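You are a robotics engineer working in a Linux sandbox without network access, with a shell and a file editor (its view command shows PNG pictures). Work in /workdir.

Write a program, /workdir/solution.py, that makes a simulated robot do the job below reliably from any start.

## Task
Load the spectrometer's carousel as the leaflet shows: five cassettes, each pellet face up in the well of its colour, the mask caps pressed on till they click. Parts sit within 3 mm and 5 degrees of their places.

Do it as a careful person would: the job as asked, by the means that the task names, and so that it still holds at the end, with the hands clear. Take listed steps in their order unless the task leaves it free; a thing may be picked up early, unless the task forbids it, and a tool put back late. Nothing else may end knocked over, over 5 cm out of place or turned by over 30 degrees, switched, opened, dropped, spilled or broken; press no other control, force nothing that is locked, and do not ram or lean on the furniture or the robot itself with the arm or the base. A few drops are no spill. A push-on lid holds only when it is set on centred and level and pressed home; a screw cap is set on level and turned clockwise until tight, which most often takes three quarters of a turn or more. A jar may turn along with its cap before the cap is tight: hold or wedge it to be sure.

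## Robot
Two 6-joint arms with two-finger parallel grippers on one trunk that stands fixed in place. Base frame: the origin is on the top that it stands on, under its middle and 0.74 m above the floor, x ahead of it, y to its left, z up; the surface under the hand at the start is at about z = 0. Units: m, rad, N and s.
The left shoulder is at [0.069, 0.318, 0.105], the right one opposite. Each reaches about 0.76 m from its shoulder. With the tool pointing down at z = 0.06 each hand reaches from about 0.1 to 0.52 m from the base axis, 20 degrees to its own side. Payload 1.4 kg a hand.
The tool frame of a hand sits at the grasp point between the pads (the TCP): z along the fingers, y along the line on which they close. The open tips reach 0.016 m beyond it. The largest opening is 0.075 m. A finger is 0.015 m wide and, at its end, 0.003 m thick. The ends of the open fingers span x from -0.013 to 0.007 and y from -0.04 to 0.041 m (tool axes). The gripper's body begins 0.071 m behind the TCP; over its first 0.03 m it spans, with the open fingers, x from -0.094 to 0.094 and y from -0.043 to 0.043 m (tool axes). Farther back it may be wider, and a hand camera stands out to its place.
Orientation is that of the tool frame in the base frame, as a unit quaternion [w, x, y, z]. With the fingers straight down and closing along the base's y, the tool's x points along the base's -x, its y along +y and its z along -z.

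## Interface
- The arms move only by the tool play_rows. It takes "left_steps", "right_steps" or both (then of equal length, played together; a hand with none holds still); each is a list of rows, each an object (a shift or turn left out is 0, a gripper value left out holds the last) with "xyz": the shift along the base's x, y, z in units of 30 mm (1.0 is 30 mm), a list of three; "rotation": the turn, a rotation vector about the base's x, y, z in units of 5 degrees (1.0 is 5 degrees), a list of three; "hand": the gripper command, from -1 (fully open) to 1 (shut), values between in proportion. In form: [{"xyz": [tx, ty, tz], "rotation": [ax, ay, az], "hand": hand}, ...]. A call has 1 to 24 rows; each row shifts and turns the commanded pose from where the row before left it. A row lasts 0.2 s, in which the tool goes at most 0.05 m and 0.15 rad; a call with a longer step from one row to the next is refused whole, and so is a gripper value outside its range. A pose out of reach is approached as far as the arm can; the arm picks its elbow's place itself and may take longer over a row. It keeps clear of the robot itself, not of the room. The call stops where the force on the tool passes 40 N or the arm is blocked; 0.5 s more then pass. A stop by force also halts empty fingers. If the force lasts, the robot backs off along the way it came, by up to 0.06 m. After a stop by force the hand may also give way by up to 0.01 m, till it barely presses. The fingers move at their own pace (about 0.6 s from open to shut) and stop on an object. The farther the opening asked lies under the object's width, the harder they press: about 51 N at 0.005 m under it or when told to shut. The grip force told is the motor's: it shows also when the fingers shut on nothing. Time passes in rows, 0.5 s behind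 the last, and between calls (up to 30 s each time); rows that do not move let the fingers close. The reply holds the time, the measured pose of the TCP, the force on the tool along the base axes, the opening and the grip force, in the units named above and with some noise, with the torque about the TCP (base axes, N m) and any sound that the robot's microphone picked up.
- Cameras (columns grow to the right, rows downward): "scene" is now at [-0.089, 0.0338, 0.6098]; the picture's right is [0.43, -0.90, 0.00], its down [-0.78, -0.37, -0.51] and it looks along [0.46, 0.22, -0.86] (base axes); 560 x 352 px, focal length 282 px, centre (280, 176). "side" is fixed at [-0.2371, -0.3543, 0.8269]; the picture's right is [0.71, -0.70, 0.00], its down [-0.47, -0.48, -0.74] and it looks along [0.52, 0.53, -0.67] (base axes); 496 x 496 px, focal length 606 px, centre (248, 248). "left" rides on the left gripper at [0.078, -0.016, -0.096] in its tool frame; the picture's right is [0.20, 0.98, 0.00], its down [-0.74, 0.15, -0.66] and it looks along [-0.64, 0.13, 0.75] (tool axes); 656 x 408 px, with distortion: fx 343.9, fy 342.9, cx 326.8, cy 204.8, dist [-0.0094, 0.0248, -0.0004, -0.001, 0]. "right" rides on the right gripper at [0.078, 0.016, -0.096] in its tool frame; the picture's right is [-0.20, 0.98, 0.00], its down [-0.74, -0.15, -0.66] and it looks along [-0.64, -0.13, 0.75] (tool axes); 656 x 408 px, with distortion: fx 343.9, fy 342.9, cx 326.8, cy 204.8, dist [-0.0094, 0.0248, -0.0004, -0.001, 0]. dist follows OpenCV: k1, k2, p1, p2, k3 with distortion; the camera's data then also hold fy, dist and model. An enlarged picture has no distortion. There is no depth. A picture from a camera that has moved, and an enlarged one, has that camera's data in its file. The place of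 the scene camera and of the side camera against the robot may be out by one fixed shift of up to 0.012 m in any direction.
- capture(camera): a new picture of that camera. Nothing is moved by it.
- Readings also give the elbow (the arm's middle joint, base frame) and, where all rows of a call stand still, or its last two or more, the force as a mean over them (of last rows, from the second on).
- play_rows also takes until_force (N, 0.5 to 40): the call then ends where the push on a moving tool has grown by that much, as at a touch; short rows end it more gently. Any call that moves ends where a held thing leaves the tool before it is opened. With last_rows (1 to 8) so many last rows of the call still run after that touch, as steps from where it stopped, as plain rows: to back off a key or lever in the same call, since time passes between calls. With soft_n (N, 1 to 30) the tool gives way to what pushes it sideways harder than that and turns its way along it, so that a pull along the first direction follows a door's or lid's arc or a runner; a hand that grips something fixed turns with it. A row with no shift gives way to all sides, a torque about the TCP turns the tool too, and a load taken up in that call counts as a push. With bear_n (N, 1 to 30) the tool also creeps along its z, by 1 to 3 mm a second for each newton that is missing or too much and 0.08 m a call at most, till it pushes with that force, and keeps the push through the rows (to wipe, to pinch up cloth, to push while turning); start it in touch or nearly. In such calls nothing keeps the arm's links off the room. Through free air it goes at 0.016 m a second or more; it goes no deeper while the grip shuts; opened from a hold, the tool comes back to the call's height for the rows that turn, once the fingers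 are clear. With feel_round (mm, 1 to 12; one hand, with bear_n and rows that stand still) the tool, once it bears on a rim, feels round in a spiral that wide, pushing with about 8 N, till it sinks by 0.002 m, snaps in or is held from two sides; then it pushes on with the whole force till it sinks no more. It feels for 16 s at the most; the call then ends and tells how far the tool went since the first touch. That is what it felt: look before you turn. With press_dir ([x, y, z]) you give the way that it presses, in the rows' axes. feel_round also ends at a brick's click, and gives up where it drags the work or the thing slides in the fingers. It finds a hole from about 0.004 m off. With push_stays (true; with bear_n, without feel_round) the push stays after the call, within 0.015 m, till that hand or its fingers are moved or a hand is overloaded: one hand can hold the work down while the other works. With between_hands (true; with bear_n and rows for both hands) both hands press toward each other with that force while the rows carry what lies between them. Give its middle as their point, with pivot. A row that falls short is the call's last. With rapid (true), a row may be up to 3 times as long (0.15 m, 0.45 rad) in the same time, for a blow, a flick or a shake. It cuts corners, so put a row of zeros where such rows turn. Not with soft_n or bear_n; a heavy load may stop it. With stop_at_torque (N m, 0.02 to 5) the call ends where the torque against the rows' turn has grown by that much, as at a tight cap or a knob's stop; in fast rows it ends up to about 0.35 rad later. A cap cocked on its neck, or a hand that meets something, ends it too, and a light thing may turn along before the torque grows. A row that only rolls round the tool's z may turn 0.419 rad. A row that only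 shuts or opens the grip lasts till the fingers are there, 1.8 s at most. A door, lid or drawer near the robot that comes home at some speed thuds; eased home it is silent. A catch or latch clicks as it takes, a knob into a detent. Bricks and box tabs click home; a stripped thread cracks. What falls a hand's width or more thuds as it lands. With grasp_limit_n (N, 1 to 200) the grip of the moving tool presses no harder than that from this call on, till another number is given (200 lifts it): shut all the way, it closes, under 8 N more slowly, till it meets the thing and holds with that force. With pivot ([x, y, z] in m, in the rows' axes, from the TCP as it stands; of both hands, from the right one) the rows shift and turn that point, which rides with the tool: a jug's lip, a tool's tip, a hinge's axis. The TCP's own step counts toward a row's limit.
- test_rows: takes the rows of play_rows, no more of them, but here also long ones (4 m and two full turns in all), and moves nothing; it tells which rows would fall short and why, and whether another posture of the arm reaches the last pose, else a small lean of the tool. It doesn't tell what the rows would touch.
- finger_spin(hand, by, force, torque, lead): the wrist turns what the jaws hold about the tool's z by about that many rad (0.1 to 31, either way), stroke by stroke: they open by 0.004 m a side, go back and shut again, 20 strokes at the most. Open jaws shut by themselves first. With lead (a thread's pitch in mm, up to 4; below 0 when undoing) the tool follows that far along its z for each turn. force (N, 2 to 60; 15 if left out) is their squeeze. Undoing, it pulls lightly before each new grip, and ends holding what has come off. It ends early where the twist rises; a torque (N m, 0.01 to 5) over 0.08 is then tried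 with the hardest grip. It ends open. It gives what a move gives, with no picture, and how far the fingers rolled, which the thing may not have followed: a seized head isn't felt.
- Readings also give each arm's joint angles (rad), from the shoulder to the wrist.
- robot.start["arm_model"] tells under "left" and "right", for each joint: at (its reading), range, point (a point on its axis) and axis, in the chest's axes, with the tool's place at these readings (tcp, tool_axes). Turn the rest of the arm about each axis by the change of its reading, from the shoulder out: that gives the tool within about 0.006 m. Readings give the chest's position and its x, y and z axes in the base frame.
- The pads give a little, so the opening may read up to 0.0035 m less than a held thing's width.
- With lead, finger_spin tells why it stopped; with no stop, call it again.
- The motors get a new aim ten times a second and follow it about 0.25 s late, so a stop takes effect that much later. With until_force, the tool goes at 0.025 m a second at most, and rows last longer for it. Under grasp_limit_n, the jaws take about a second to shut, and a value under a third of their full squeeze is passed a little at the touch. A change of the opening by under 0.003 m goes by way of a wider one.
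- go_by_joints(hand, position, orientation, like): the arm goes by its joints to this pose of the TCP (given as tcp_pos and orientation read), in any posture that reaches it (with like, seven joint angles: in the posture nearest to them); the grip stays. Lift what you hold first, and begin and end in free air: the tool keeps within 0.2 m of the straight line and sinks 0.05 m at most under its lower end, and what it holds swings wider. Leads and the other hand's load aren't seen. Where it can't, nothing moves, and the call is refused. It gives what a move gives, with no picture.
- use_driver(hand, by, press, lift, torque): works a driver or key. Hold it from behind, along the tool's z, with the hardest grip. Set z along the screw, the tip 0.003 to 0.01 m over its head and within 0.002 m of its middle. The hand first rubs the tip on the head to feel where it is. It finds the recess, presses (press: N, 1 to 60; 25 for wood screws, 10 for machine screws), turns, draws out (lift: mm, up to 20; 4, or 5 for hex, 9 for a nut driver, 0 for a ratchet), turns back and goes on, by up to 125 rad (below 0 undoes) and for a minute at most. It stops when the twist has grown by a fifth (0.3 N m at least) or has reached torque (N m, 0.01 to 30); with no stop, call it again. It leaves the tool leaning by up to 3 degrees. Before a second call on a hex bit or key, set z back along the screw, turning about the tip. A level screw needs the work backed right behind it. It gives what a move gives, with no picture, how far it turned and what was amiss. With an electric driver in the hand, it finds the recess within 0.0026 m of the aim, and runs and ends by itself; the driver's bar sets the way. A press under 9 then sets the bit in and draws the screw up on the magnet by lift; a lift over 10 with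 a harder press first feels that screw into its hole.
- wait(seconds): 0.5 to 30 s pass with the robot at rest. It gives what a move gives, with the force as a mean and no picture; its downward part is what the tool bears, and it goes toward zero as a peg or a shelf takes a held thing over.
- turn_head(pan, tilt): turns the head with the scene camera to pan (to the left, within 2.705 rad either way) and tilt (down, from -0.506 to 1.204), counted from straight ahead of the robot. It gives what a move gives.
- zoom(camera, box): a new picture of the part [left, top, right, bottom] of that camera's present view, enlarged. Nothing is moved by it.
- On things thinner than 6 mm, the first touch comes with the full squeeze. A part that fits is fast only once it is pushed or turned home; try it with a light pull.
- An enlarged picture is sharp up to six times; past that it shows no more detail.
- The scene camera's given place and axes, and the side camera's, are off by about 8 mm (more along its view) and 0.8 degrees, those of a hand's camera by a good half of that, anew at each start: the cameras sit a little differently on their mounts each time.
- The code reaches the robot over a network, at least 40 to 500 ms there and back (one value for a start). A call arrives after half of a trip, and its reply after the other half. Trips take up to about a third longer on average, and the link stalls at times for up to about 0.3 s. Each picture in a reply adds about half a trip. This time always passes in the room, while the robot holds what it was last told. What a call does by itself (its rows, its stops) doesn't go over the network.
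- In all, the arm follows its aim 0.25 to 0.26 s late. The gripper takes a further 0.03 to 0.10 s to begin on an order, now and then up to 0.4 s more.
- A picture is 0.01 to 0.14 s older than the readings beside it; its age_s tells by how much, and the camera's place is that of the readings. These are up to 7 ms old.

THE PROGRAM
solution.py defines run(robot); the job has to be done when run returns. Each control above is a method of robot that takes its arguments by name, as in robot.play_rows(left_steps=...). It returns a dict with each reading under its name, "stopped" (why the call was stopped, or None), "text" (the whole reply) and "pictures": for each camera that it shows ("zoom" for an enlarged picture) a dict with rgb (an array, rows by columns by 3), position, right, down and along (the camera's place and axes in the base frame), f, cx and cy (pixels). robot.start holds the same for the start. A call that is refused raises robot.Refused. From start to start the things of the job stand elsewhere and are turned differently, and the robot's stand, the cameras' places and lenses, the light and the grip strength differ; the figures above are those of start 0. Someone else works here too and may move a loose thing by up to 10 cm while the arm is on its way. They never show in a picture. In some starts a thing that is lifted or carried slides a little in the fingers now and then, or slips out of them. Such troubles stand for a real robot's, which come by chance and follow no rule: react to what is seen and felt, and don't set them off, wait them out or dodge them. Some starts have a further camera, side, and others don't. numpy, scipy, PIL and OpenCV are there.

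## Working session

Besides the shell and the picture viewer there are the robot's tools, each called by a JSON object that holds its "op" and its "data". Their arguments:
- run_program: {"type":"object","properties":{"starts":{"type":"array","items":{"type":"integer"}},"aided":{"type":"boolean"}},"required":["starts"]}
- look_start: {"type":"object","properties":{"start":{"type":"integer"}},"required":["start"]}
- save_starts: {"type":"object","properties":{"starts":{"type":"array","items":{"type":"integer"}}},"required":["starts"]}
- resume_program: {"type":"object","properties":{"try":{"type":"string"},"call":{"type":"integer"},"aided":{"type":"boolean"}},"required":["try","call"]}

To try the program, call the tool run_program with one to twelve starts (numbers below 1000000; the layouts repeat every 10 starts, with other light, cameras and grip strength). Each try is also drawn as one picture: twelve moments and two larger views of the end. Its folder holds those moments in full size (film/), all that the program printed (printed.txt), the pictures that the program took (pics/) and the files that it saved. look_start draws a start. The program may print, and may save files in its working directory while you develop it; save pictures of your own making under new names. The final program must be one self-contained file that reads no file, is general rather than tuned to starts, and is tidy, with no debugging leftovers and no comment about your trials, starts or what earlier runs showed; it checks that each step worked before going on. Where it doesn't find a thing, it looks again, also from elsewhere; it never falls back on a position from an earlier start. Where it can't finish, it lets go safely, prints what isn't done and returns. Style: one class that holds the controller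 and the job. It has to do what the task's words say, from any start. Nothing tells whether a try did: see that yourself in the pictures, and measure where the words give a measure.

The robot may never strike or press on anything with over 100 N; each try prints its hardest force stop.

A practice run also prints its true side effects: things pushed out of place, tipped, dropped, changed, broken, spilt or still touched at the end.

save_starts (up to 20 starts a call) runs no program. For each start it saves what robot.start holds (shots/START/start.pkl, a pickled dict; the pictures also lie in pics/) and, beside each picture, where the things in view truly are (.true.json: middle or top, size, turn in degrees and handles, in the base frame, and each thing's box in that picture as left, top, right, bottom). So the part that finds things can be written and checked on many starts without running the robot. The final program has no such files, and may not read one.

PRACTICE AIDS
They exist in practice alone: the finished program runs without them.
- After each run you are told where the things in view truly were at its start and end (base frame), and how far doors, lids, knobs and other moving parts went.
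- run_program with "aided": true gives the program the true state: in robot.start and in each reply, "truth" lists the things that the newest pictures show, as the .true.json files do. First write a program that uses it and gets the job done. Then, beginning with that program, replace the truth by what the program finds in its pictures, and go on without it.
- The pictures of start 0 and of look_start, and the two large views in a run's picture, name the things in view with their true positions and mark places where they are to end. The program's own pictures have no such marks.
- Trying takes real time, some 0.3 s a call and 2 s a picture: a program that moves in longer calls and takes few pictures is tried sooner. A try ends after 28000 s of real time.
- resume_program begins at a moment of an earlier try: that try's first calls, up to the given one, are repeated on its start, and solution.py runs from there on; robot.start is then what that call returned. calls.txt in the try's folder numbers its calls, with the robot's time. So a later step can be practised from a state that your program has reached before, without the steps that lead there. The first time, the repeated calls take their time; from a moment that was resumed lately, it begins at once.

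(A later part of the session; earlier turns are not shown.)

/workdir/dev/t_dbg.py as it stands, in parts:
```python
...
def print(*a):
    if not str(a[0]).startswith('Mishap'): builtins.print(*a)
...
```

{"op": "run_program", "data": {"starts": [110,111,112,113,114,115,116,117,118,119], "aided": false}}

```text
start 110: the program ran to its end; ended at 1092 s after 657 calls; force stops 0; side effects: none; picture: runs/047_start110/film.png
truly, at the start (base frame, m): cassette body middle [0.195, 0.449, 0.016], turned 84.0 degrees; pellet support middle [0.309, 0.548, 0.02], turned -110.0 degrees; red ore pellet middle [0.114, 0.092, 0.006], turned -127.0 degrees; cassette body middle [0.311, 0.653, 0.016], turned -99.0 degrees; pellet support middle [0.454, 0.652, 0.02], turned -24.0 degrees; white ore pellet middle [0.342, -0.016, 0.006], turned -166.0 degrees; cassette body middle [0.219, 0.687, 0.016], turned -163.0 degrees; pellet support middle [0.114, 0.51, 0.02], turned 167.0 degrees; orange ore pellet middle [0.449, 0.301, 0.006], turned -168.0 degrees; cassette body middle [0.304, 0.471, 0.016], turned -119.0 degrees; pellet support middle [0.433, 0.72, 0.02], turned 152.0 degrees; black ore pellet middle [0.242, 0.046, 0.006], turned 112.0 degrees; cassette body middle [0.399, 0.473, 0.016], turned 77.0 degrees; pellet support middle [0.281, 0.769, 0.02], turned 156.0 degrees; green ore pellet middle [0.314, 0.178, 0.006], turned 65.0 degrees; mask cap middle [0.145, 0.175, 0.015], turned 150.0 degrees
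truly, at the end (base frame, m): cassette body middle [0.371, 0.258, 0.038], turned 5.0 degrees; pellet support middle [0.371, 0.341, 0.046], turned -151.0 degrees; red ore pellet middle [0.245, 0.3, 0.068], turned -41.0 degrees; cassette body middle [0.245, 0.3, 0.038], turned -138.0 degrees; pellet support middle [0.292, 0.366, 0.046], turned -21.0 degrees; white ore pellet middle [0.294, 0.234, 0.068], turned -134.0 degrees; cassette body middle [0.293, 0.366, 0.038], turned 144.0 degrees; orange ore pellet middle [0.371, 0.258, 0.068], turned -178.0 degrees; cassette body middle [0.372, 0.341, 0.038], turned -168.0 degrees; pellet support middle [0.245, 0.3, 0.046], turned 108.0 degrees; black ore pellet middle [0.371, 0.342, 0.068], turned 176.0 degrees; cassette body middle [0.293, 0.234, 0.038], turned 30.0 degrees; pellet support middle [0.293, 0.234, 0.046], turned 68.0 degrees; green ore pellet middle [0.292, 0.366, 0.068], turned 168.0 degrees; mask cap middle [0.371, 0.258, 0.062], turned 160.0 degrees; mask cap middle [0.245, 0.3, 0.062], turned -128.0 degrees
Mishap: the left arm stopped: stopped in row 9 (left hand): the held thing left the tool; the commanded pose is now the measured one
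Mishap: a support lies otherwise than it seemed
Mishap: the hand doesn't come to rest at a support

start 111: the program ran to its end; ended at 1793 s after 952 calls; force stops 0; side effects: none; picture: runs/047_start111/film.png
truly, at the start (base frame, m): cassette body middle [0.451, 0.387, 0.016], turned -122.0 degrees; pellet support middle [0.513, 0.569, 0.02], turned 114.0 degrees; red ore pellet middle [0.134, -0.252, 0.006], turned -136.0 degrees; cassette body middle [0.82, 0.413, 0.016], turned 171.0 degrees; pellet support middle [0.612, 0.2, 0.02], turned 144.0 degrees; white ore pellet middle [0.106, -0.053, 0.006], turned 104.0 degrees; cassette body middle [0.652, 0.47, 0.016], turned -3.0 degrees; pellet support middle [0.788, 0.568, 0.02], turned -37.0 degrees; orange ore pellet middle [0.237, 0.076, 0.006], turned 21.0 degrees; cassette body middle [0.608, 0.398, 0.016], turned 137.0 degrees; pellet support middle [0.591, 0.275, 0.02], turned -29.0 degrees; black ore pellet middle [0.318, 0.093, 0.006], turned 32.0 degrees; cassette body middle [0.504, 0.316, 0.016], turned 171.0 degrees; pellet support middle [0.709, 0.351, 0.02], turned 109.0 degrees; green ore pellet middle [0.337, -0.19, 0.006], turned 119.0 degrees; mask cap middle [0.301, 0.243, 0.015], turned -34.0 degrees
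truly, at the end (base frame, m): cassette body middle [0.504, 0.191, 0.038], turned -149.0 degrees; pellet support middle [0.505, 0.191, 0.046], turned 88.0 degrees; red ore pellet middle [0.384, 0.251, 0.068], turned 0.0 degrees; cassette body middle [0.385, 0.251, 0.038], turned -175.0 degrees; pellet support middle [0.466, 0.263, 0.046], turned 149.0 degrees; white ore pellet middle [0.372, 0.171, 0.068], turned 153.0 degrees; cassette body middle [0.372, 0.17, 0.038], turned -70.0 degrees; pellet support middle [0.385, 0.251, 0.046], turned -110.0 degrees; orange ore pellet middle [0.445, 0.133, 0.068], turned 50.0 degrees; cassette body middle [0.466, 0.264, 0.038], turned 122.0 degrees; pellet support middle [0.445, 0.133, 0.046], turned -31.0 degrees; black ore pellet middle [0.505, 0.192, 0.068], turned 57.0 degrees; cassette body middle [0.445, 0.132, 0.038], turned 96.0 degrees; pellet support middle [0.372, 0.171, 0.046], turned 81.0 degrees; green ore pellet middle [0.466, 0.263, 0.068], turned 174.0 degrees; mask cap middle [0.445, 0.132, 0.062], turned -4.0 degrees
Mishap: the hand doesn't come to rest at a body
Mishap: a body needs another stroke
Mishap: a support isn't where it was
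Mishap: a support lies otherwise than it seemed
Mishap: a support lies otherwise than it seemed
Mishap: a support lies otherwise than it seemed
Mishap: left hand would fall short: row 23 (row 23: the arm would meet the robot's body; short by 0.004 m and 0.0 rad; no clear posture reaches the last pose from here; it does with the tool turned by [-0.192, 0.175, 0.0] rad about the base axes)
Mishap: left hand would fall short: row 24 (row 24: the arm would meet the robot's body; short by 0.007 m and 0.017 rad; no clear posture reaches the last pose from here; it does with the tool turned by [-0.227, 0.14, 0.0] rad about the base axes)

start 112: the program ran to its end; ended at 1417 s after 868 calls; force stops 0; side effects: none; picture: runs/047_start112/film.png
truly, at the start (base frame, m): cassette body middle [0.491, 0.39, 0.016], turned 141.0 degrees; pellet support middle [0.673, 0.416, 0.02], turned -112.0 degrees; red ore pellet middle [0.04, 0.082, 0.006], turned -123.0 degrees; cassette body middle [0.586, 0.338, 0.016], turned 1.0 degrees; pellet support middle [0.822, 0.387, 0.02], turned -79.0 degrees; white ore pellet middle [0.206, 0.106, 0.006], turned 102.0 degrees; cassette body middle [0.629, 0.494, 0.016], turned -2.0 degrees; pellet support middle [0.733, 0.472, 0.02], turned -177.0 degrees; orange ore pellet middle [0.316, -0.218, 0.006], turned 108.0 degrees; cassette body middle [0.691, 0.564, 0.016], turned -112.0 degrees; pellet support middle [0.713, 0.303, 0.02], turned -52.0 degrees; black ore pellet middle [0.298, -0.096, 0.006], turned 139.0 degrees; cassette body middle [0.327, 0.395, 0.016], turned -43.0 degrees; pellet support middle [0.58, 0.156, 0.02], turned -56.0 degrees; green ore pellet middle [0.347, 0.118, 0.006],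 turned -7.0 degrees; mask cap middle [0.29, 0.261, 0.015], turned 153.0 degrees
truly, at the end (base frame, m): cassette body middle [0.445, 0.132, 0.038], turned 106.0 degrees; pellet support middle [0.445, 0.132, 0.046], turned -145.0 degrees; red ore pellet middle [0.385, 0.251, 0.068], turned 2.0 degrees; cassette body middle [0.466, 0.263, 0.038], turned -7.0 degrees; pellet support middle [0.385, 0.251, 0.046], turned -15.0 degrees; white ore pellet middle [0.371, 0.17, 0.068], turned 131.0 degrees; cassette body middle [0.385, 0.251, 0.038], turned -26.0 degrees; pellet support middle [0.371, 0.17, 0.046], turned 157.0 degrees; orange ore pellet middle [0.445, 0.132, 0.068], turned 147.0 degrees; cassette body middle [0.372, 0.17, 0.038], turned -108.0 degrees; pellet support middle [0.466, 0.264, 0.046], turned -68.0 degrees; black ore pellet middle [0.504, 0.191, 0.068], turned -180.0 degrees; cassette body middle [0.504, 0.191, 0.038], turned -77.0 degrees; pellet support middle [0.504, 0.191, 0.046], turned -48.0 degrees; green ore pellet middle [0.466, 0.264, 0.068], turned -52.0 degrees; mask cap middle [0.445, 0.132, 0.062], turned 150.0 degrees
Mishap: a body needs another grasp
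Mishap: a support isn't where it was
Mishap: the pellet in the fingers isn't recognised

start 113: the program ran to its end; ended at 1130 s after 713 calls; force stops 1, the hardest at 40 N; side effects: none; picture: runs/047_start113/film.png
truly, at the start (base frame, m): cassette body middle [0.194, 0.365, 0.016], turned -26.0 degrees; pellet support middle [0.441, 0.525, 0.02], turned -146.0 degrees; red ore pellet middle [0.422, -0.185, 0.006], turned 162.0 degrees; cassette body middle [0.448, 0.783, 0.016], turned -156.0 degrees; pellet support middle [0.161, 0.725, 0.02], turned 68.0 degrees; white ore pellet middle [0.218, -0.112, 0.006], turned 110.0 degrees; cassette body middle [0.135, 0.606, 0.016], turned 175.0 degrees; pellet support middle [0.223, 0.591, 0.02], turned 104.0 degrees; orange ore pellet middle [0.259, 0.141, 0.006], turned 3.0 degrees; cassette body middle [0.417, 0.676, 0.016], turned -33.0 degrees; pellet support middle [0.455, 0.345, 0.02], turned -125.0 degrees; black ore pellet middle [0.282, 0.038, 0.006], turned 122.0 degrees; cassette body middle [0.304, 0.731, 0.016], turned 36.0 degrees; pellet support middle [0.265, 0.518, 0.02], turned 138.0 degrees; green ore pellet middle [0.416, -0.116, 0.006], turned -11.0 degrees; mask cap middle [0.133, -0.086, 0.015], turned -51.0 degrees
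truly, at the end (base frame, m): cassette body middle [0.371, 0.341, 0.038], turned -1.0 degrees; pellet support middle [0.293, 0.234, 0.046], turned 156.0 degrees; red ore pellet middle [0.245, 0.301, 0.068], turned -116.0 degrees; cassette body middle [0.245, 0.301, 0.038], turned 174.0 degrees; pellet support middle [0.246, 0.301, 0.046], turned 7.0 degrees; white ore pellet middle [0.293, 0.234, 0.068], turned 153.0 degrees; cassette body middle [0.371, 0.259, 0.038], turned 99.0 degrees; pellet support middle [0.371, 0.342, 0.046], turned 50.0 degrees; orange ore pellet middle [0.372, 0.26, 0.068], turned 26.0 degrees; cassette body middle [0.293, 0.233, 0.038], turned -96.0 degrees; pellet support middle [0.293, 0.366, 0.046], turned -115.0 degrees; black ore pellet middle [0.37, 0.342, 0.068], turned -179.0 degrees; cassette body middle [0.293, 0.367, 0.038], turned -9.0 degrees; pellet support middle [0.372, 0.26, 0.046], turned 80.0 degrees; green ore pellet middle [0.293, 0.366, 0.068], turned 57.0 degrees; mask cap middle [0.371, 0.341, 0.062], turned 29.0 degrees
Mishap: the pellet in the fingers isn't recognised
Mishap: the left arm stopped: stopped in row 3 (left hand): the force on the tool passed its limit at 40 N (the readings are from after the stop); the commanded pose is now the measured one
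Mishap: the left arm stopped: it fell short

start 114: the program ran to its end; ended at 1359 s after 814 calls; force stops 0; side effects: none; picture: runs/047_start114/film.png
truly, at the start (base frame, m): cassette body middle [0.487, 0.138, 0.016], turned 78.0 degrees; pellet support middle [0.51, 0.416, 0.02], turned 150.0 degrees; red ore pellet middle [0.069, -0.05, 0.006], turned 84.0 degrees; cassette body middle [0.41, 0.365, 0.016], turned -16.0 degrees; pellet support middle [0.673, 0.582, 0.02], turned 164.0 degrees; white ore pellet middle [0.199, 0.202, 0.006], turned -130.0 degrees; cassette body middle [0.212, 0.292, 0.016], turned 48.0 degrees; pellet support middle [0.674, 0.412, 0.02], turned -19.0 degrees; orange ore pellet middle [0.369, -0.151, 0.006], turned -176.0 degrees; cassette body middle [0.743, 0.47, 0.016], turned 125.0 degrees; pellet support middle [0.424, 0.515, 0.02], turned 150.0 degrees; black ore pellet middle [-0.117, -0.034, 0.006], turned 142.0 degrees; cassette body middle [0.406, 0.008, 0.016], turned 118.0 degrees; pellet support middle [0.515, 0.247, 0.02], turned -28.0 degrees; green ore pellet middle [0.065, 0.113, 0.006], turned 155.0 degrees; mask cap middle [0.179, -0.216, 0.015], turned -4.0 degrees
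truly, at the end (base frame, m): cassette body middle [0.301, 0.17, 0.038], turned 70.0 degrees; red ore pellet middle [0.315, 0.251, 0.068], turned -97.0 degrees; cassette body middle [0.375, 0.133, 0.038], turned -55.0 degrees; pellet support middle [0.315, 0.251, 0.046], turned 128.0 degrees; white ore pellet middle [0.301, 0.17, 0.068], turned -153.0 degrees; cassette body middle [0.433, 0.191, 0.038], turned 3.0 degrees; orange ore pellet middle [0.375, 0.133, 0.068], turned -144.0 degrees; cassette body middle [0.315, 0.252, 0.038], turned 128.0 degrees; pellet support middle [0.433, 0.192, 0.046], turned 103.0 degrees; black ore pellet middle [0.434, 0.192, 0.068], turned -176.0 degrees; cassette body middle [0.396, 0.264, 0.038], turned 153.0 degrees; pellet support middle [0.375, 0.133, 0.046], turned -46.0 degrees; green ore pellet middle [0.396, 0.263, 0.068], turned -139.0 degrees; mask cap middle [0.315, 0.252, 0.062], turned 57.0 degrees; mask cap middle [0.375, 0.133, 0.062], turned 32.0 degrees; mask cap middle [0.301, 0.17, 0.062], turned -179.0 degrees
Mishap: the left arm stopped: it fell short
Mishap: the left arm stopped: it fell short
Mishap: right hand would fall short: row 1, 2, 3, 4, 6, 7, 8 (row 1: the arm would meet the other arm; short by 0.012 m and 0.0 rad; no clear posture reaches the last pose from here; it does with the tool turned by [-0.227, 0.105, -0.07] rad about the base axes)
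Mishap: the left arm stopped: it fell short
Mishap: right hand would fall short: row 6, 7, 8, 9, 10 (row 6: the arm would meet the other arm; short by 0.018 m and 0.052 rad; no clear posture reaches the last pose from here; it does with the tool turned by [-0.227, 0.105, -0.07] rad about the base axes)

start 115: the program ran to its end; ended at 1317 s after 809 calls; force stops 0; side effects: none; picture: runs/047_start115/film.png
truly, at the start (base frame, m): cassette body middle [0.28, -0.021, 0.016], turned -41.0 degrees; pellet support middle [0.261, 0.077, 0.02], turned -42.0 degrees; red ore pellet middle [0.503, -0.113, 0.006], turned -25.0 degrees; cassette body middle [0.04, -0.109, 0.016], turned 48.0 degrees; pellet support middle [0.156, 0.025, 0.02], turned -171.0 degrees; white ore pellet middle [0.53, -0.179, 0.006], turned 70.0 degrees; cassette body middle [0.182, -0.217, 0.016], turned -176.0 degrees; pellet support middle [0.101, -0.068, 0.02], turned -6.0 degrees; orange ore pellet middle [0.754, -0.403, 0.006], turned 28.0 degrees; cassette body middle [-0.042, 0.202, 0.016], turned -137.0 degrees; pellet support middle [0.19, 0.096, 0.02], turned -86.0 degrees; black ore pellet middle [0.566, -0.515, 0.006], turned 117.0 degrees; cassette body middle [0.401, 0.018, 0.016], turned -13.0 degrees; pellet support middle [0.277, 0.194, 0.02], turned -131.0 degrees; green ore pellet middle [0.602, -0.23, 0.006], turned 12.0 degrees; mask cap middle [0.634, -0.311, 0.015], turned 24.0 degrees
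truly, at the end (base frame, m): cassette body middle [0.396, -0.194, 0.038], turned -124.0 degrees; pellet support middle [0.302, -0.098, 0.046], turned -65.0 degrees; red ore pellet middle [0.315, -0.18, 0.068], turned -26.0 degrees; cassette body middle [0.375, -0.062, 0.038], turned 23.0 degrees; pellet support middle [0.375, -0.062, 0.046], turned 143.0 degrees; white ore pellet middle [0.396, -0.195, 0.068], turned 44.0 degrees; cassette body middle [0.433, -0.12, 0.038], turned -144.0 degrees; pellet support middle [0.433, -0.121, 0.046], turned -56.0 degrees; orange ore pellet middle [0.434, -0.121, 0.068], turned 61.0 degrees; cassette body middle [0.314, -0.18, 0.038], turned 127.0 degrees; pellet support middle [0.396, -0.194, 0.046], turned -139.0 degrees; black ore pellet middle [0.375, -0.062, 0.068], turned 164.0 degrees; cassette body middle [0.302, -0.099, 0.038], turned -26.0 degrees; pellet support middle [0.315, -0.18, 0.046], turned -171.0 degrees; green ore pellet middle [0.302, -0.098, 0.068], turned 44.0 degrees; mask cap middle [0.302, -0.099, 0.062], turned 74.0 degrees
Mishap: the right arm stopped: it fell short
Mishap: the pellet in the black well doesn't sit right
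Mishap: the fingers missed a pellet
Mishap: the fingers missed a pellet
Mishap: the fingers missed a pellet
Mishap: the fingers missed a pellet

start 116: the program ran to its end; ended at 1633 s after 916 calls; force stops 0; side effects: none; picture: runs/047_start116/film.png
truly, at the start (base frame, m): cassette body middle [0.273, 0.176, 0.016], turned -175.0 degrees; pellet support middle [0.442, 0.566, 0.02], turned -66.0 degrees; red ore pellet middle [0.074, 0.163, 0.006], turned 74.0 degrees; cassette body middle [0.28, 0.402, 0.016], turned 62.0 degrees; pellet support middle [0.575, 0.374, 0.02], turned 90.0 degrees; white ore pellet middle [0.242, -0.14, 0.006], turned -152.0 degrees; cassette body middle [0.442, 0.401, 0.016], turned -156.0 degrees; pellet support middle [0.674, 0.576, 0.02], turned 82.0 degrees; orange ore pellet middle [0.434, 0.145, 0.006], turned -119.0 degrees; cassette body middle [0.634, 0.678, 0.016], turned -78.0 degrees; pellet support middle [0.675, 0.379, 0.02], turned -158.0 degrees; black ore pellet middle [0.117, 0.352, 0.006], turned 141.0 degrees; cassette body middle [0.499, 0.228, 0.016], turned -15.0 degrees; pellet support middle [0.629, 0.491, 0.02], turned 38.0 degrees; green ore pellet middle [0.166, 0.136, 0.006], turned -70.0 degrees; mask cap middle [-0.035, -0.105, 0.015], turned 86.0 degrees
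truly, at the end (base frame, m): cassette body middle [0.396, 0.334, 0.038], turned 150.0 degrees; pellet support middle [0.433, 0.262, 0.046], turned -108.0 degrees; red ore pellet middle [0.314, 0.322, 0.068], turned 150.0 degrees; cassette body middle [0.433, 0.262, 0.038], turned 69.0 degrees; pellet support middle [0.396, 0.334, 0.046], turned 86.0 degrees; white ore pellet middle [0.301, 0.241, 0.068], turned -95.0 degrees; cassette body middle [0.375, 0.203, 0.038], turned 152.0 degrees; pellet support middle [0.301, 0.241, 0.046], turned 35.0 degrees; orange ore pellet middle [0.374, 0.204, 0.068], turned -94.0 degrees; cassette body middle [0.301, 0.241, 0.038], turned -146.0 degrees; pellet support middle [0.314, 0.321, 0.046], turned -170.0 degrees; black ore pellet middle [0.433, 0.262, 0.068], turned 155.0 degrees; cassette body middle [0.314, 0.322, 0.038], turned 10.0 degrees; pellet support middle [0.374, 0.204, 0.046], turned -12.0 degrees; green ore pellet middle [0.395, 0.334, 0.068], turned -40.0 degrees; mask cap middle [0.301, 0.241, 0.062], turned 136.0 degrees
Mishap: left hand would fall short: row 19 (row 19: the arm would meet the robot's body; short by 0.005 m and 0.052 rad; no clear posture reaches the last pose from here)
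Mishap: left hand would fall short: row 8 (row 8: the arm would meet the robot's body; short by 0.009 m and 0.0 rad; no clear posture reaches the last pose from here; it does with the tool turned by [-0.157, 0.209, 0.017] rad about the base axes)
Mishap: left hand would fall short: row 12 (row 12: the arm would meet the robot's body; short by 0.005 m and 0.0 rad; no clear posture reaches the last pose from here; it does with the tool turned by [0.017, 0.262, 0.0] rad about the base axes)

start 117: the program ran to its end; ended at 1237 s after 770 calls; force stops 0; side effects: none; picture: runs/047_start117/film.png
truly, at the start (base frame, m): cassette body middle [0.606, 0.481, 0.016], turned 118.0 degrees; pellet support middle [0.448, 0.366, 0.02], turned -158.0 degrees; red ore pellet middle [0.132, -0.046, 0.006], turned -164.0 degrees; cassette body middle [0.231, 0.319, 0.016], turned -90.0 degrees; pellet support middle [0.561, 0.395, 0.02], turned 1.0 degrees; white ore pellet middle [0.328, 0.016, 0.006], turned -135.0 degrees; cassette body middle [0.77, 0.451, 0.016], turned 2.0 degrees; pellet support middle [0.719, 0.526, 0.02], turned -74.0 degrees; orange ore pellet middle [0.016, 0.149, 0.006], turned 92.0 degrees; cassette body middle [0.343, 0.43, 0.016], turned 108.0 degrees; pellet support middle [0.572, 0.297, 0.02], turned -118.0 degrees; black ore pellet middle [0.222, -0.153, 0.006], turned -81.0 degrees; cassette body middle [0.662, 0.31, 0.016], turned -43.0 degrees; pellet support middle [0.513, 0.445, 0.02], turned 57.0 degrees; green ore pellet middle [-0.121, 0.007, 0.006], turned -11.0 degrees; mask cap middle [0.226, 0.115, 0.015], turned 123.0 degrees
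truly, at the end (base frame, m): cassette body middle [0.396, 0.264, 0.038], turned 94.0 degrees; pellet support middle [0.433, 0.191, 0.046], turned 176.0 degrees; red ore pellet middle [0.315, 0.252, 0.068], turned -96.0 degrees; cassette body middle [0.433, 0.191, 0.038], turned -143.0 degrees; pellet support middle [0.396, 0.265, 0.046], turned -16.0 degrees; white ore pellet middle [0.302, 0.17, 0.068], turned -107.0 degrees; cassette body middle [0.314, 0.251, 0.038], turned -29.0 degrees; pellet support middle [0.314, 0.252, 0.046], turned -104.0 degrees; orange ore pellet middle [0.376, 0.134, 0.068], turned -115.0 degrees; cassette body middle [0.375, 0.133, 0.038], turned 56.0 degrees; pellet support middle [0.302, 0.17, 0.046], turned -148.0 degrees; black ore pellet middle [0.433, 0.192, 0.068], turned -27.0 degrees; cassette body middle [0.302, 0.17, 0.038], turned -72.0 degrees; pellet support middle [0.375, 0.133, 0.046], turned 20.0 degrees; green ore pellet middle [0.396, 0.264, 0.068], turned 74.0 degrees; mask cap middle [0.396, 0.264, 0.062], turned 145.0 degrees
Mishap: the fingers missed a pellet
Mishap: a pellet isn't where it was

start 118: the program ran to its end; ended at 1932 s after 1032 calls; force stops 0; side effects: none; picture: runs/047_start118/film.png
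truly, at the start (base frame, m): cassette body middle [0.641, 0.25, 0.016], turned -101.0 degrees; pellet support middle [0.63, 0.521, 0.02], turned -52.0 degrees; red ore pellet middle [0.309, -0.166, 0.006], turned 40.0 degrees; cassette body middle [0.316, 0.47, 0.016], turned 99.0 degrees; pellet support middle [0.414, 0.33, 0.02], turned -101.0 degrees; white ore pellet middle [0.554, 0.163, 0.006], turned 5.0 degrees; cassette body middle [0.44, 0.466, 0.016], turned -106.0 degrees; pellet support middle [0.631, 0.419, 0.02], turned 160.0 degrees; orange ore pellet middle [0.157, 0.138, 0.006], turned -121.0 degrees; cassette body middle [0.499, 0.392, 0.016], turned -58.0 degrees; pellet support middle [0.517, 0.226, 0.02], turned 103.0 degrees; black ore pellet middle [0.262, -0.22, 0.006], turned -10.0 degrees; cassette body middle [0.758, 0.478, 0.016], turned 167.0 degrees; pellet support middle [0.234, 0.33, 0.02], turned -135.0 degrees; green ore pellet middle [0.089, -0.054, 0.006], turned -47.0 degrees; mask cap middle [0.242, 0.085, 0.015], turned 85.0 degrees
truly, at the end (base frame, m): cassette body middle [0.302, 0.17, 0.038], turned -127.0 degrees; pellet support middle [0.302, 0.17, 0.046], turned -126.0 degrees; red ore pellet middle [0.315, 0.252, 0.068], turned 92.0 degrees; cassette body middle [0.433, 0.191, 0.038], turned 47.0 degrees; pellet support middle [0.434, 0.192, 0.046], turned -153.0 degrees; white ore pellet middle [0.303, 0.17, 0.068], turned 31.0 degrees; cassette body middle [0.375, 0.133, 0.038], turned -161.0 degrees; pellet support middle [0.396, 0.264, 0.046], turned 141.0 degrees; orange ore pellet middle [0.376, 0.133, 0.068], turned -106.0 degrees; cassette body middle [0.396, 0.264, 0.038], turned -78.0 degrees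; pellet support middle [0.376, 0.133, 0.046], turned 74.0 degrees; black ore pellet middle [0.434, 0.192, 0.068], turned 44.0 degrees; cassette body middle [0.314, 0.252, 0.038], turned 133.0 degrees; pellet support middle [0.314, 0.252, 0.046], turned -9.0 degrees; green ore pellet middle [0.395, 0.264, 0.068], turned 16.0 degrees; mask cap middle [0.375, 0.133, 0.062], turned 88.0 degrees
Mishap: the left arm stopped: stopped in row 9 (left hand): the held thing left the tool; the commanded pose is now the measured one
Mishap: a support slipped out of the fingers
Mishap: a support lies otherwise than it seemed

start 119: the program ran to its end; ended at 1196 s after 775 calls; force stops 0; side effects: none; picture: runs/047_start119/film.png
truly, at the start (base frame, m): cassette body middle [0.239, -0.263, 0.016], turned 149.0 degrees; pellet support middle [0.219, 0.138, 0.02], turned 23.0 degrees; red ore pellet middle [0.678, -0.571, 0.006], turned -56.0 degrees; cassette body middle [0.207, -0.1, 0.016], turned -57.0 degrees; pellet support middle [0.37, -0.086, 0.02], turned -95.0 degrees; white ore pellet middle [0.401, -0.348, 0.006], turned -28.0 degrees; cassette body middle [0.416, 0.006, 0.016], turned -19.0 degrees; pellet support middle [0.297, -0.154, 0.02], turned 31.0 degrees; orange ore pellet middle [0.529, -0.29, 0.006], turned -101.0 degrees; cassette body middle [0.114, 0.115, 0.016], turned -51.0 degrees; pellet support middle [0.541, -0.131, 0.02], turned 22.0 degrees; black ore pellet middle [0.434, -0.505, 0.006], turned 132.0 degrees; cassette body middle [0.283, 0.084, 0.016], turned -135.0 degrees; pellet support middle [0.139, 0.023, 0.02], turned -152.0 degrees; green ore pellet middle [0.614, -0.217, 0.006], turned 161.0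 degrees; mask cap middle [0.536, -0.552, 0.015], turned 150.0 degrees
truly, at the end (base frame, m): cassette body middle [0.503, -0.191, 0.038], turned -179.0 degrees; pellet support middle [0.372, -0.169, 0.046], turned -26.0 degrees; red ore pellet middle [0.385, -0.25, 0.068], turned -15.0 degrees; cassette body middle [0.445, -0.132, 0.038], turned -85.0 degrees; pellet support middle [0.466, -0.264, 0.046], turned -125.0 degrees; white ore pellet middle [0.466, -0.264, 0.068], turned -45.0 degrees; cassette body middle [0.385, -0.251, 0.038], turned -53.0 degrees; pellet support middle [0.503, -0.19, 0.046], turned 23.0 degrees; orange ore pellet middle [0.503, -0.19, 0.068], turned -48.0 degrees; cassette body middle [0.466, -0.264, 0.038], turned -140.0 degrees; pellet support middle [0.385, -0.25, 0.046], turned -2.0 degrees; black ore pellet middle [0.446, -0.132, 0.068], turned -174.0 degrees; cassette body middle [0.372, -0.169, 0.038], turned 176.0 degrees; green ore pellet middle [0.372, -0.169, 0.068], turned 136.0 degrees; mask cap middle [0.503, -0.191, 0.062], turned -168.0 degrees; mask cap middle [0.445, -0.132, 0.062], turned 103.0 degrees
```

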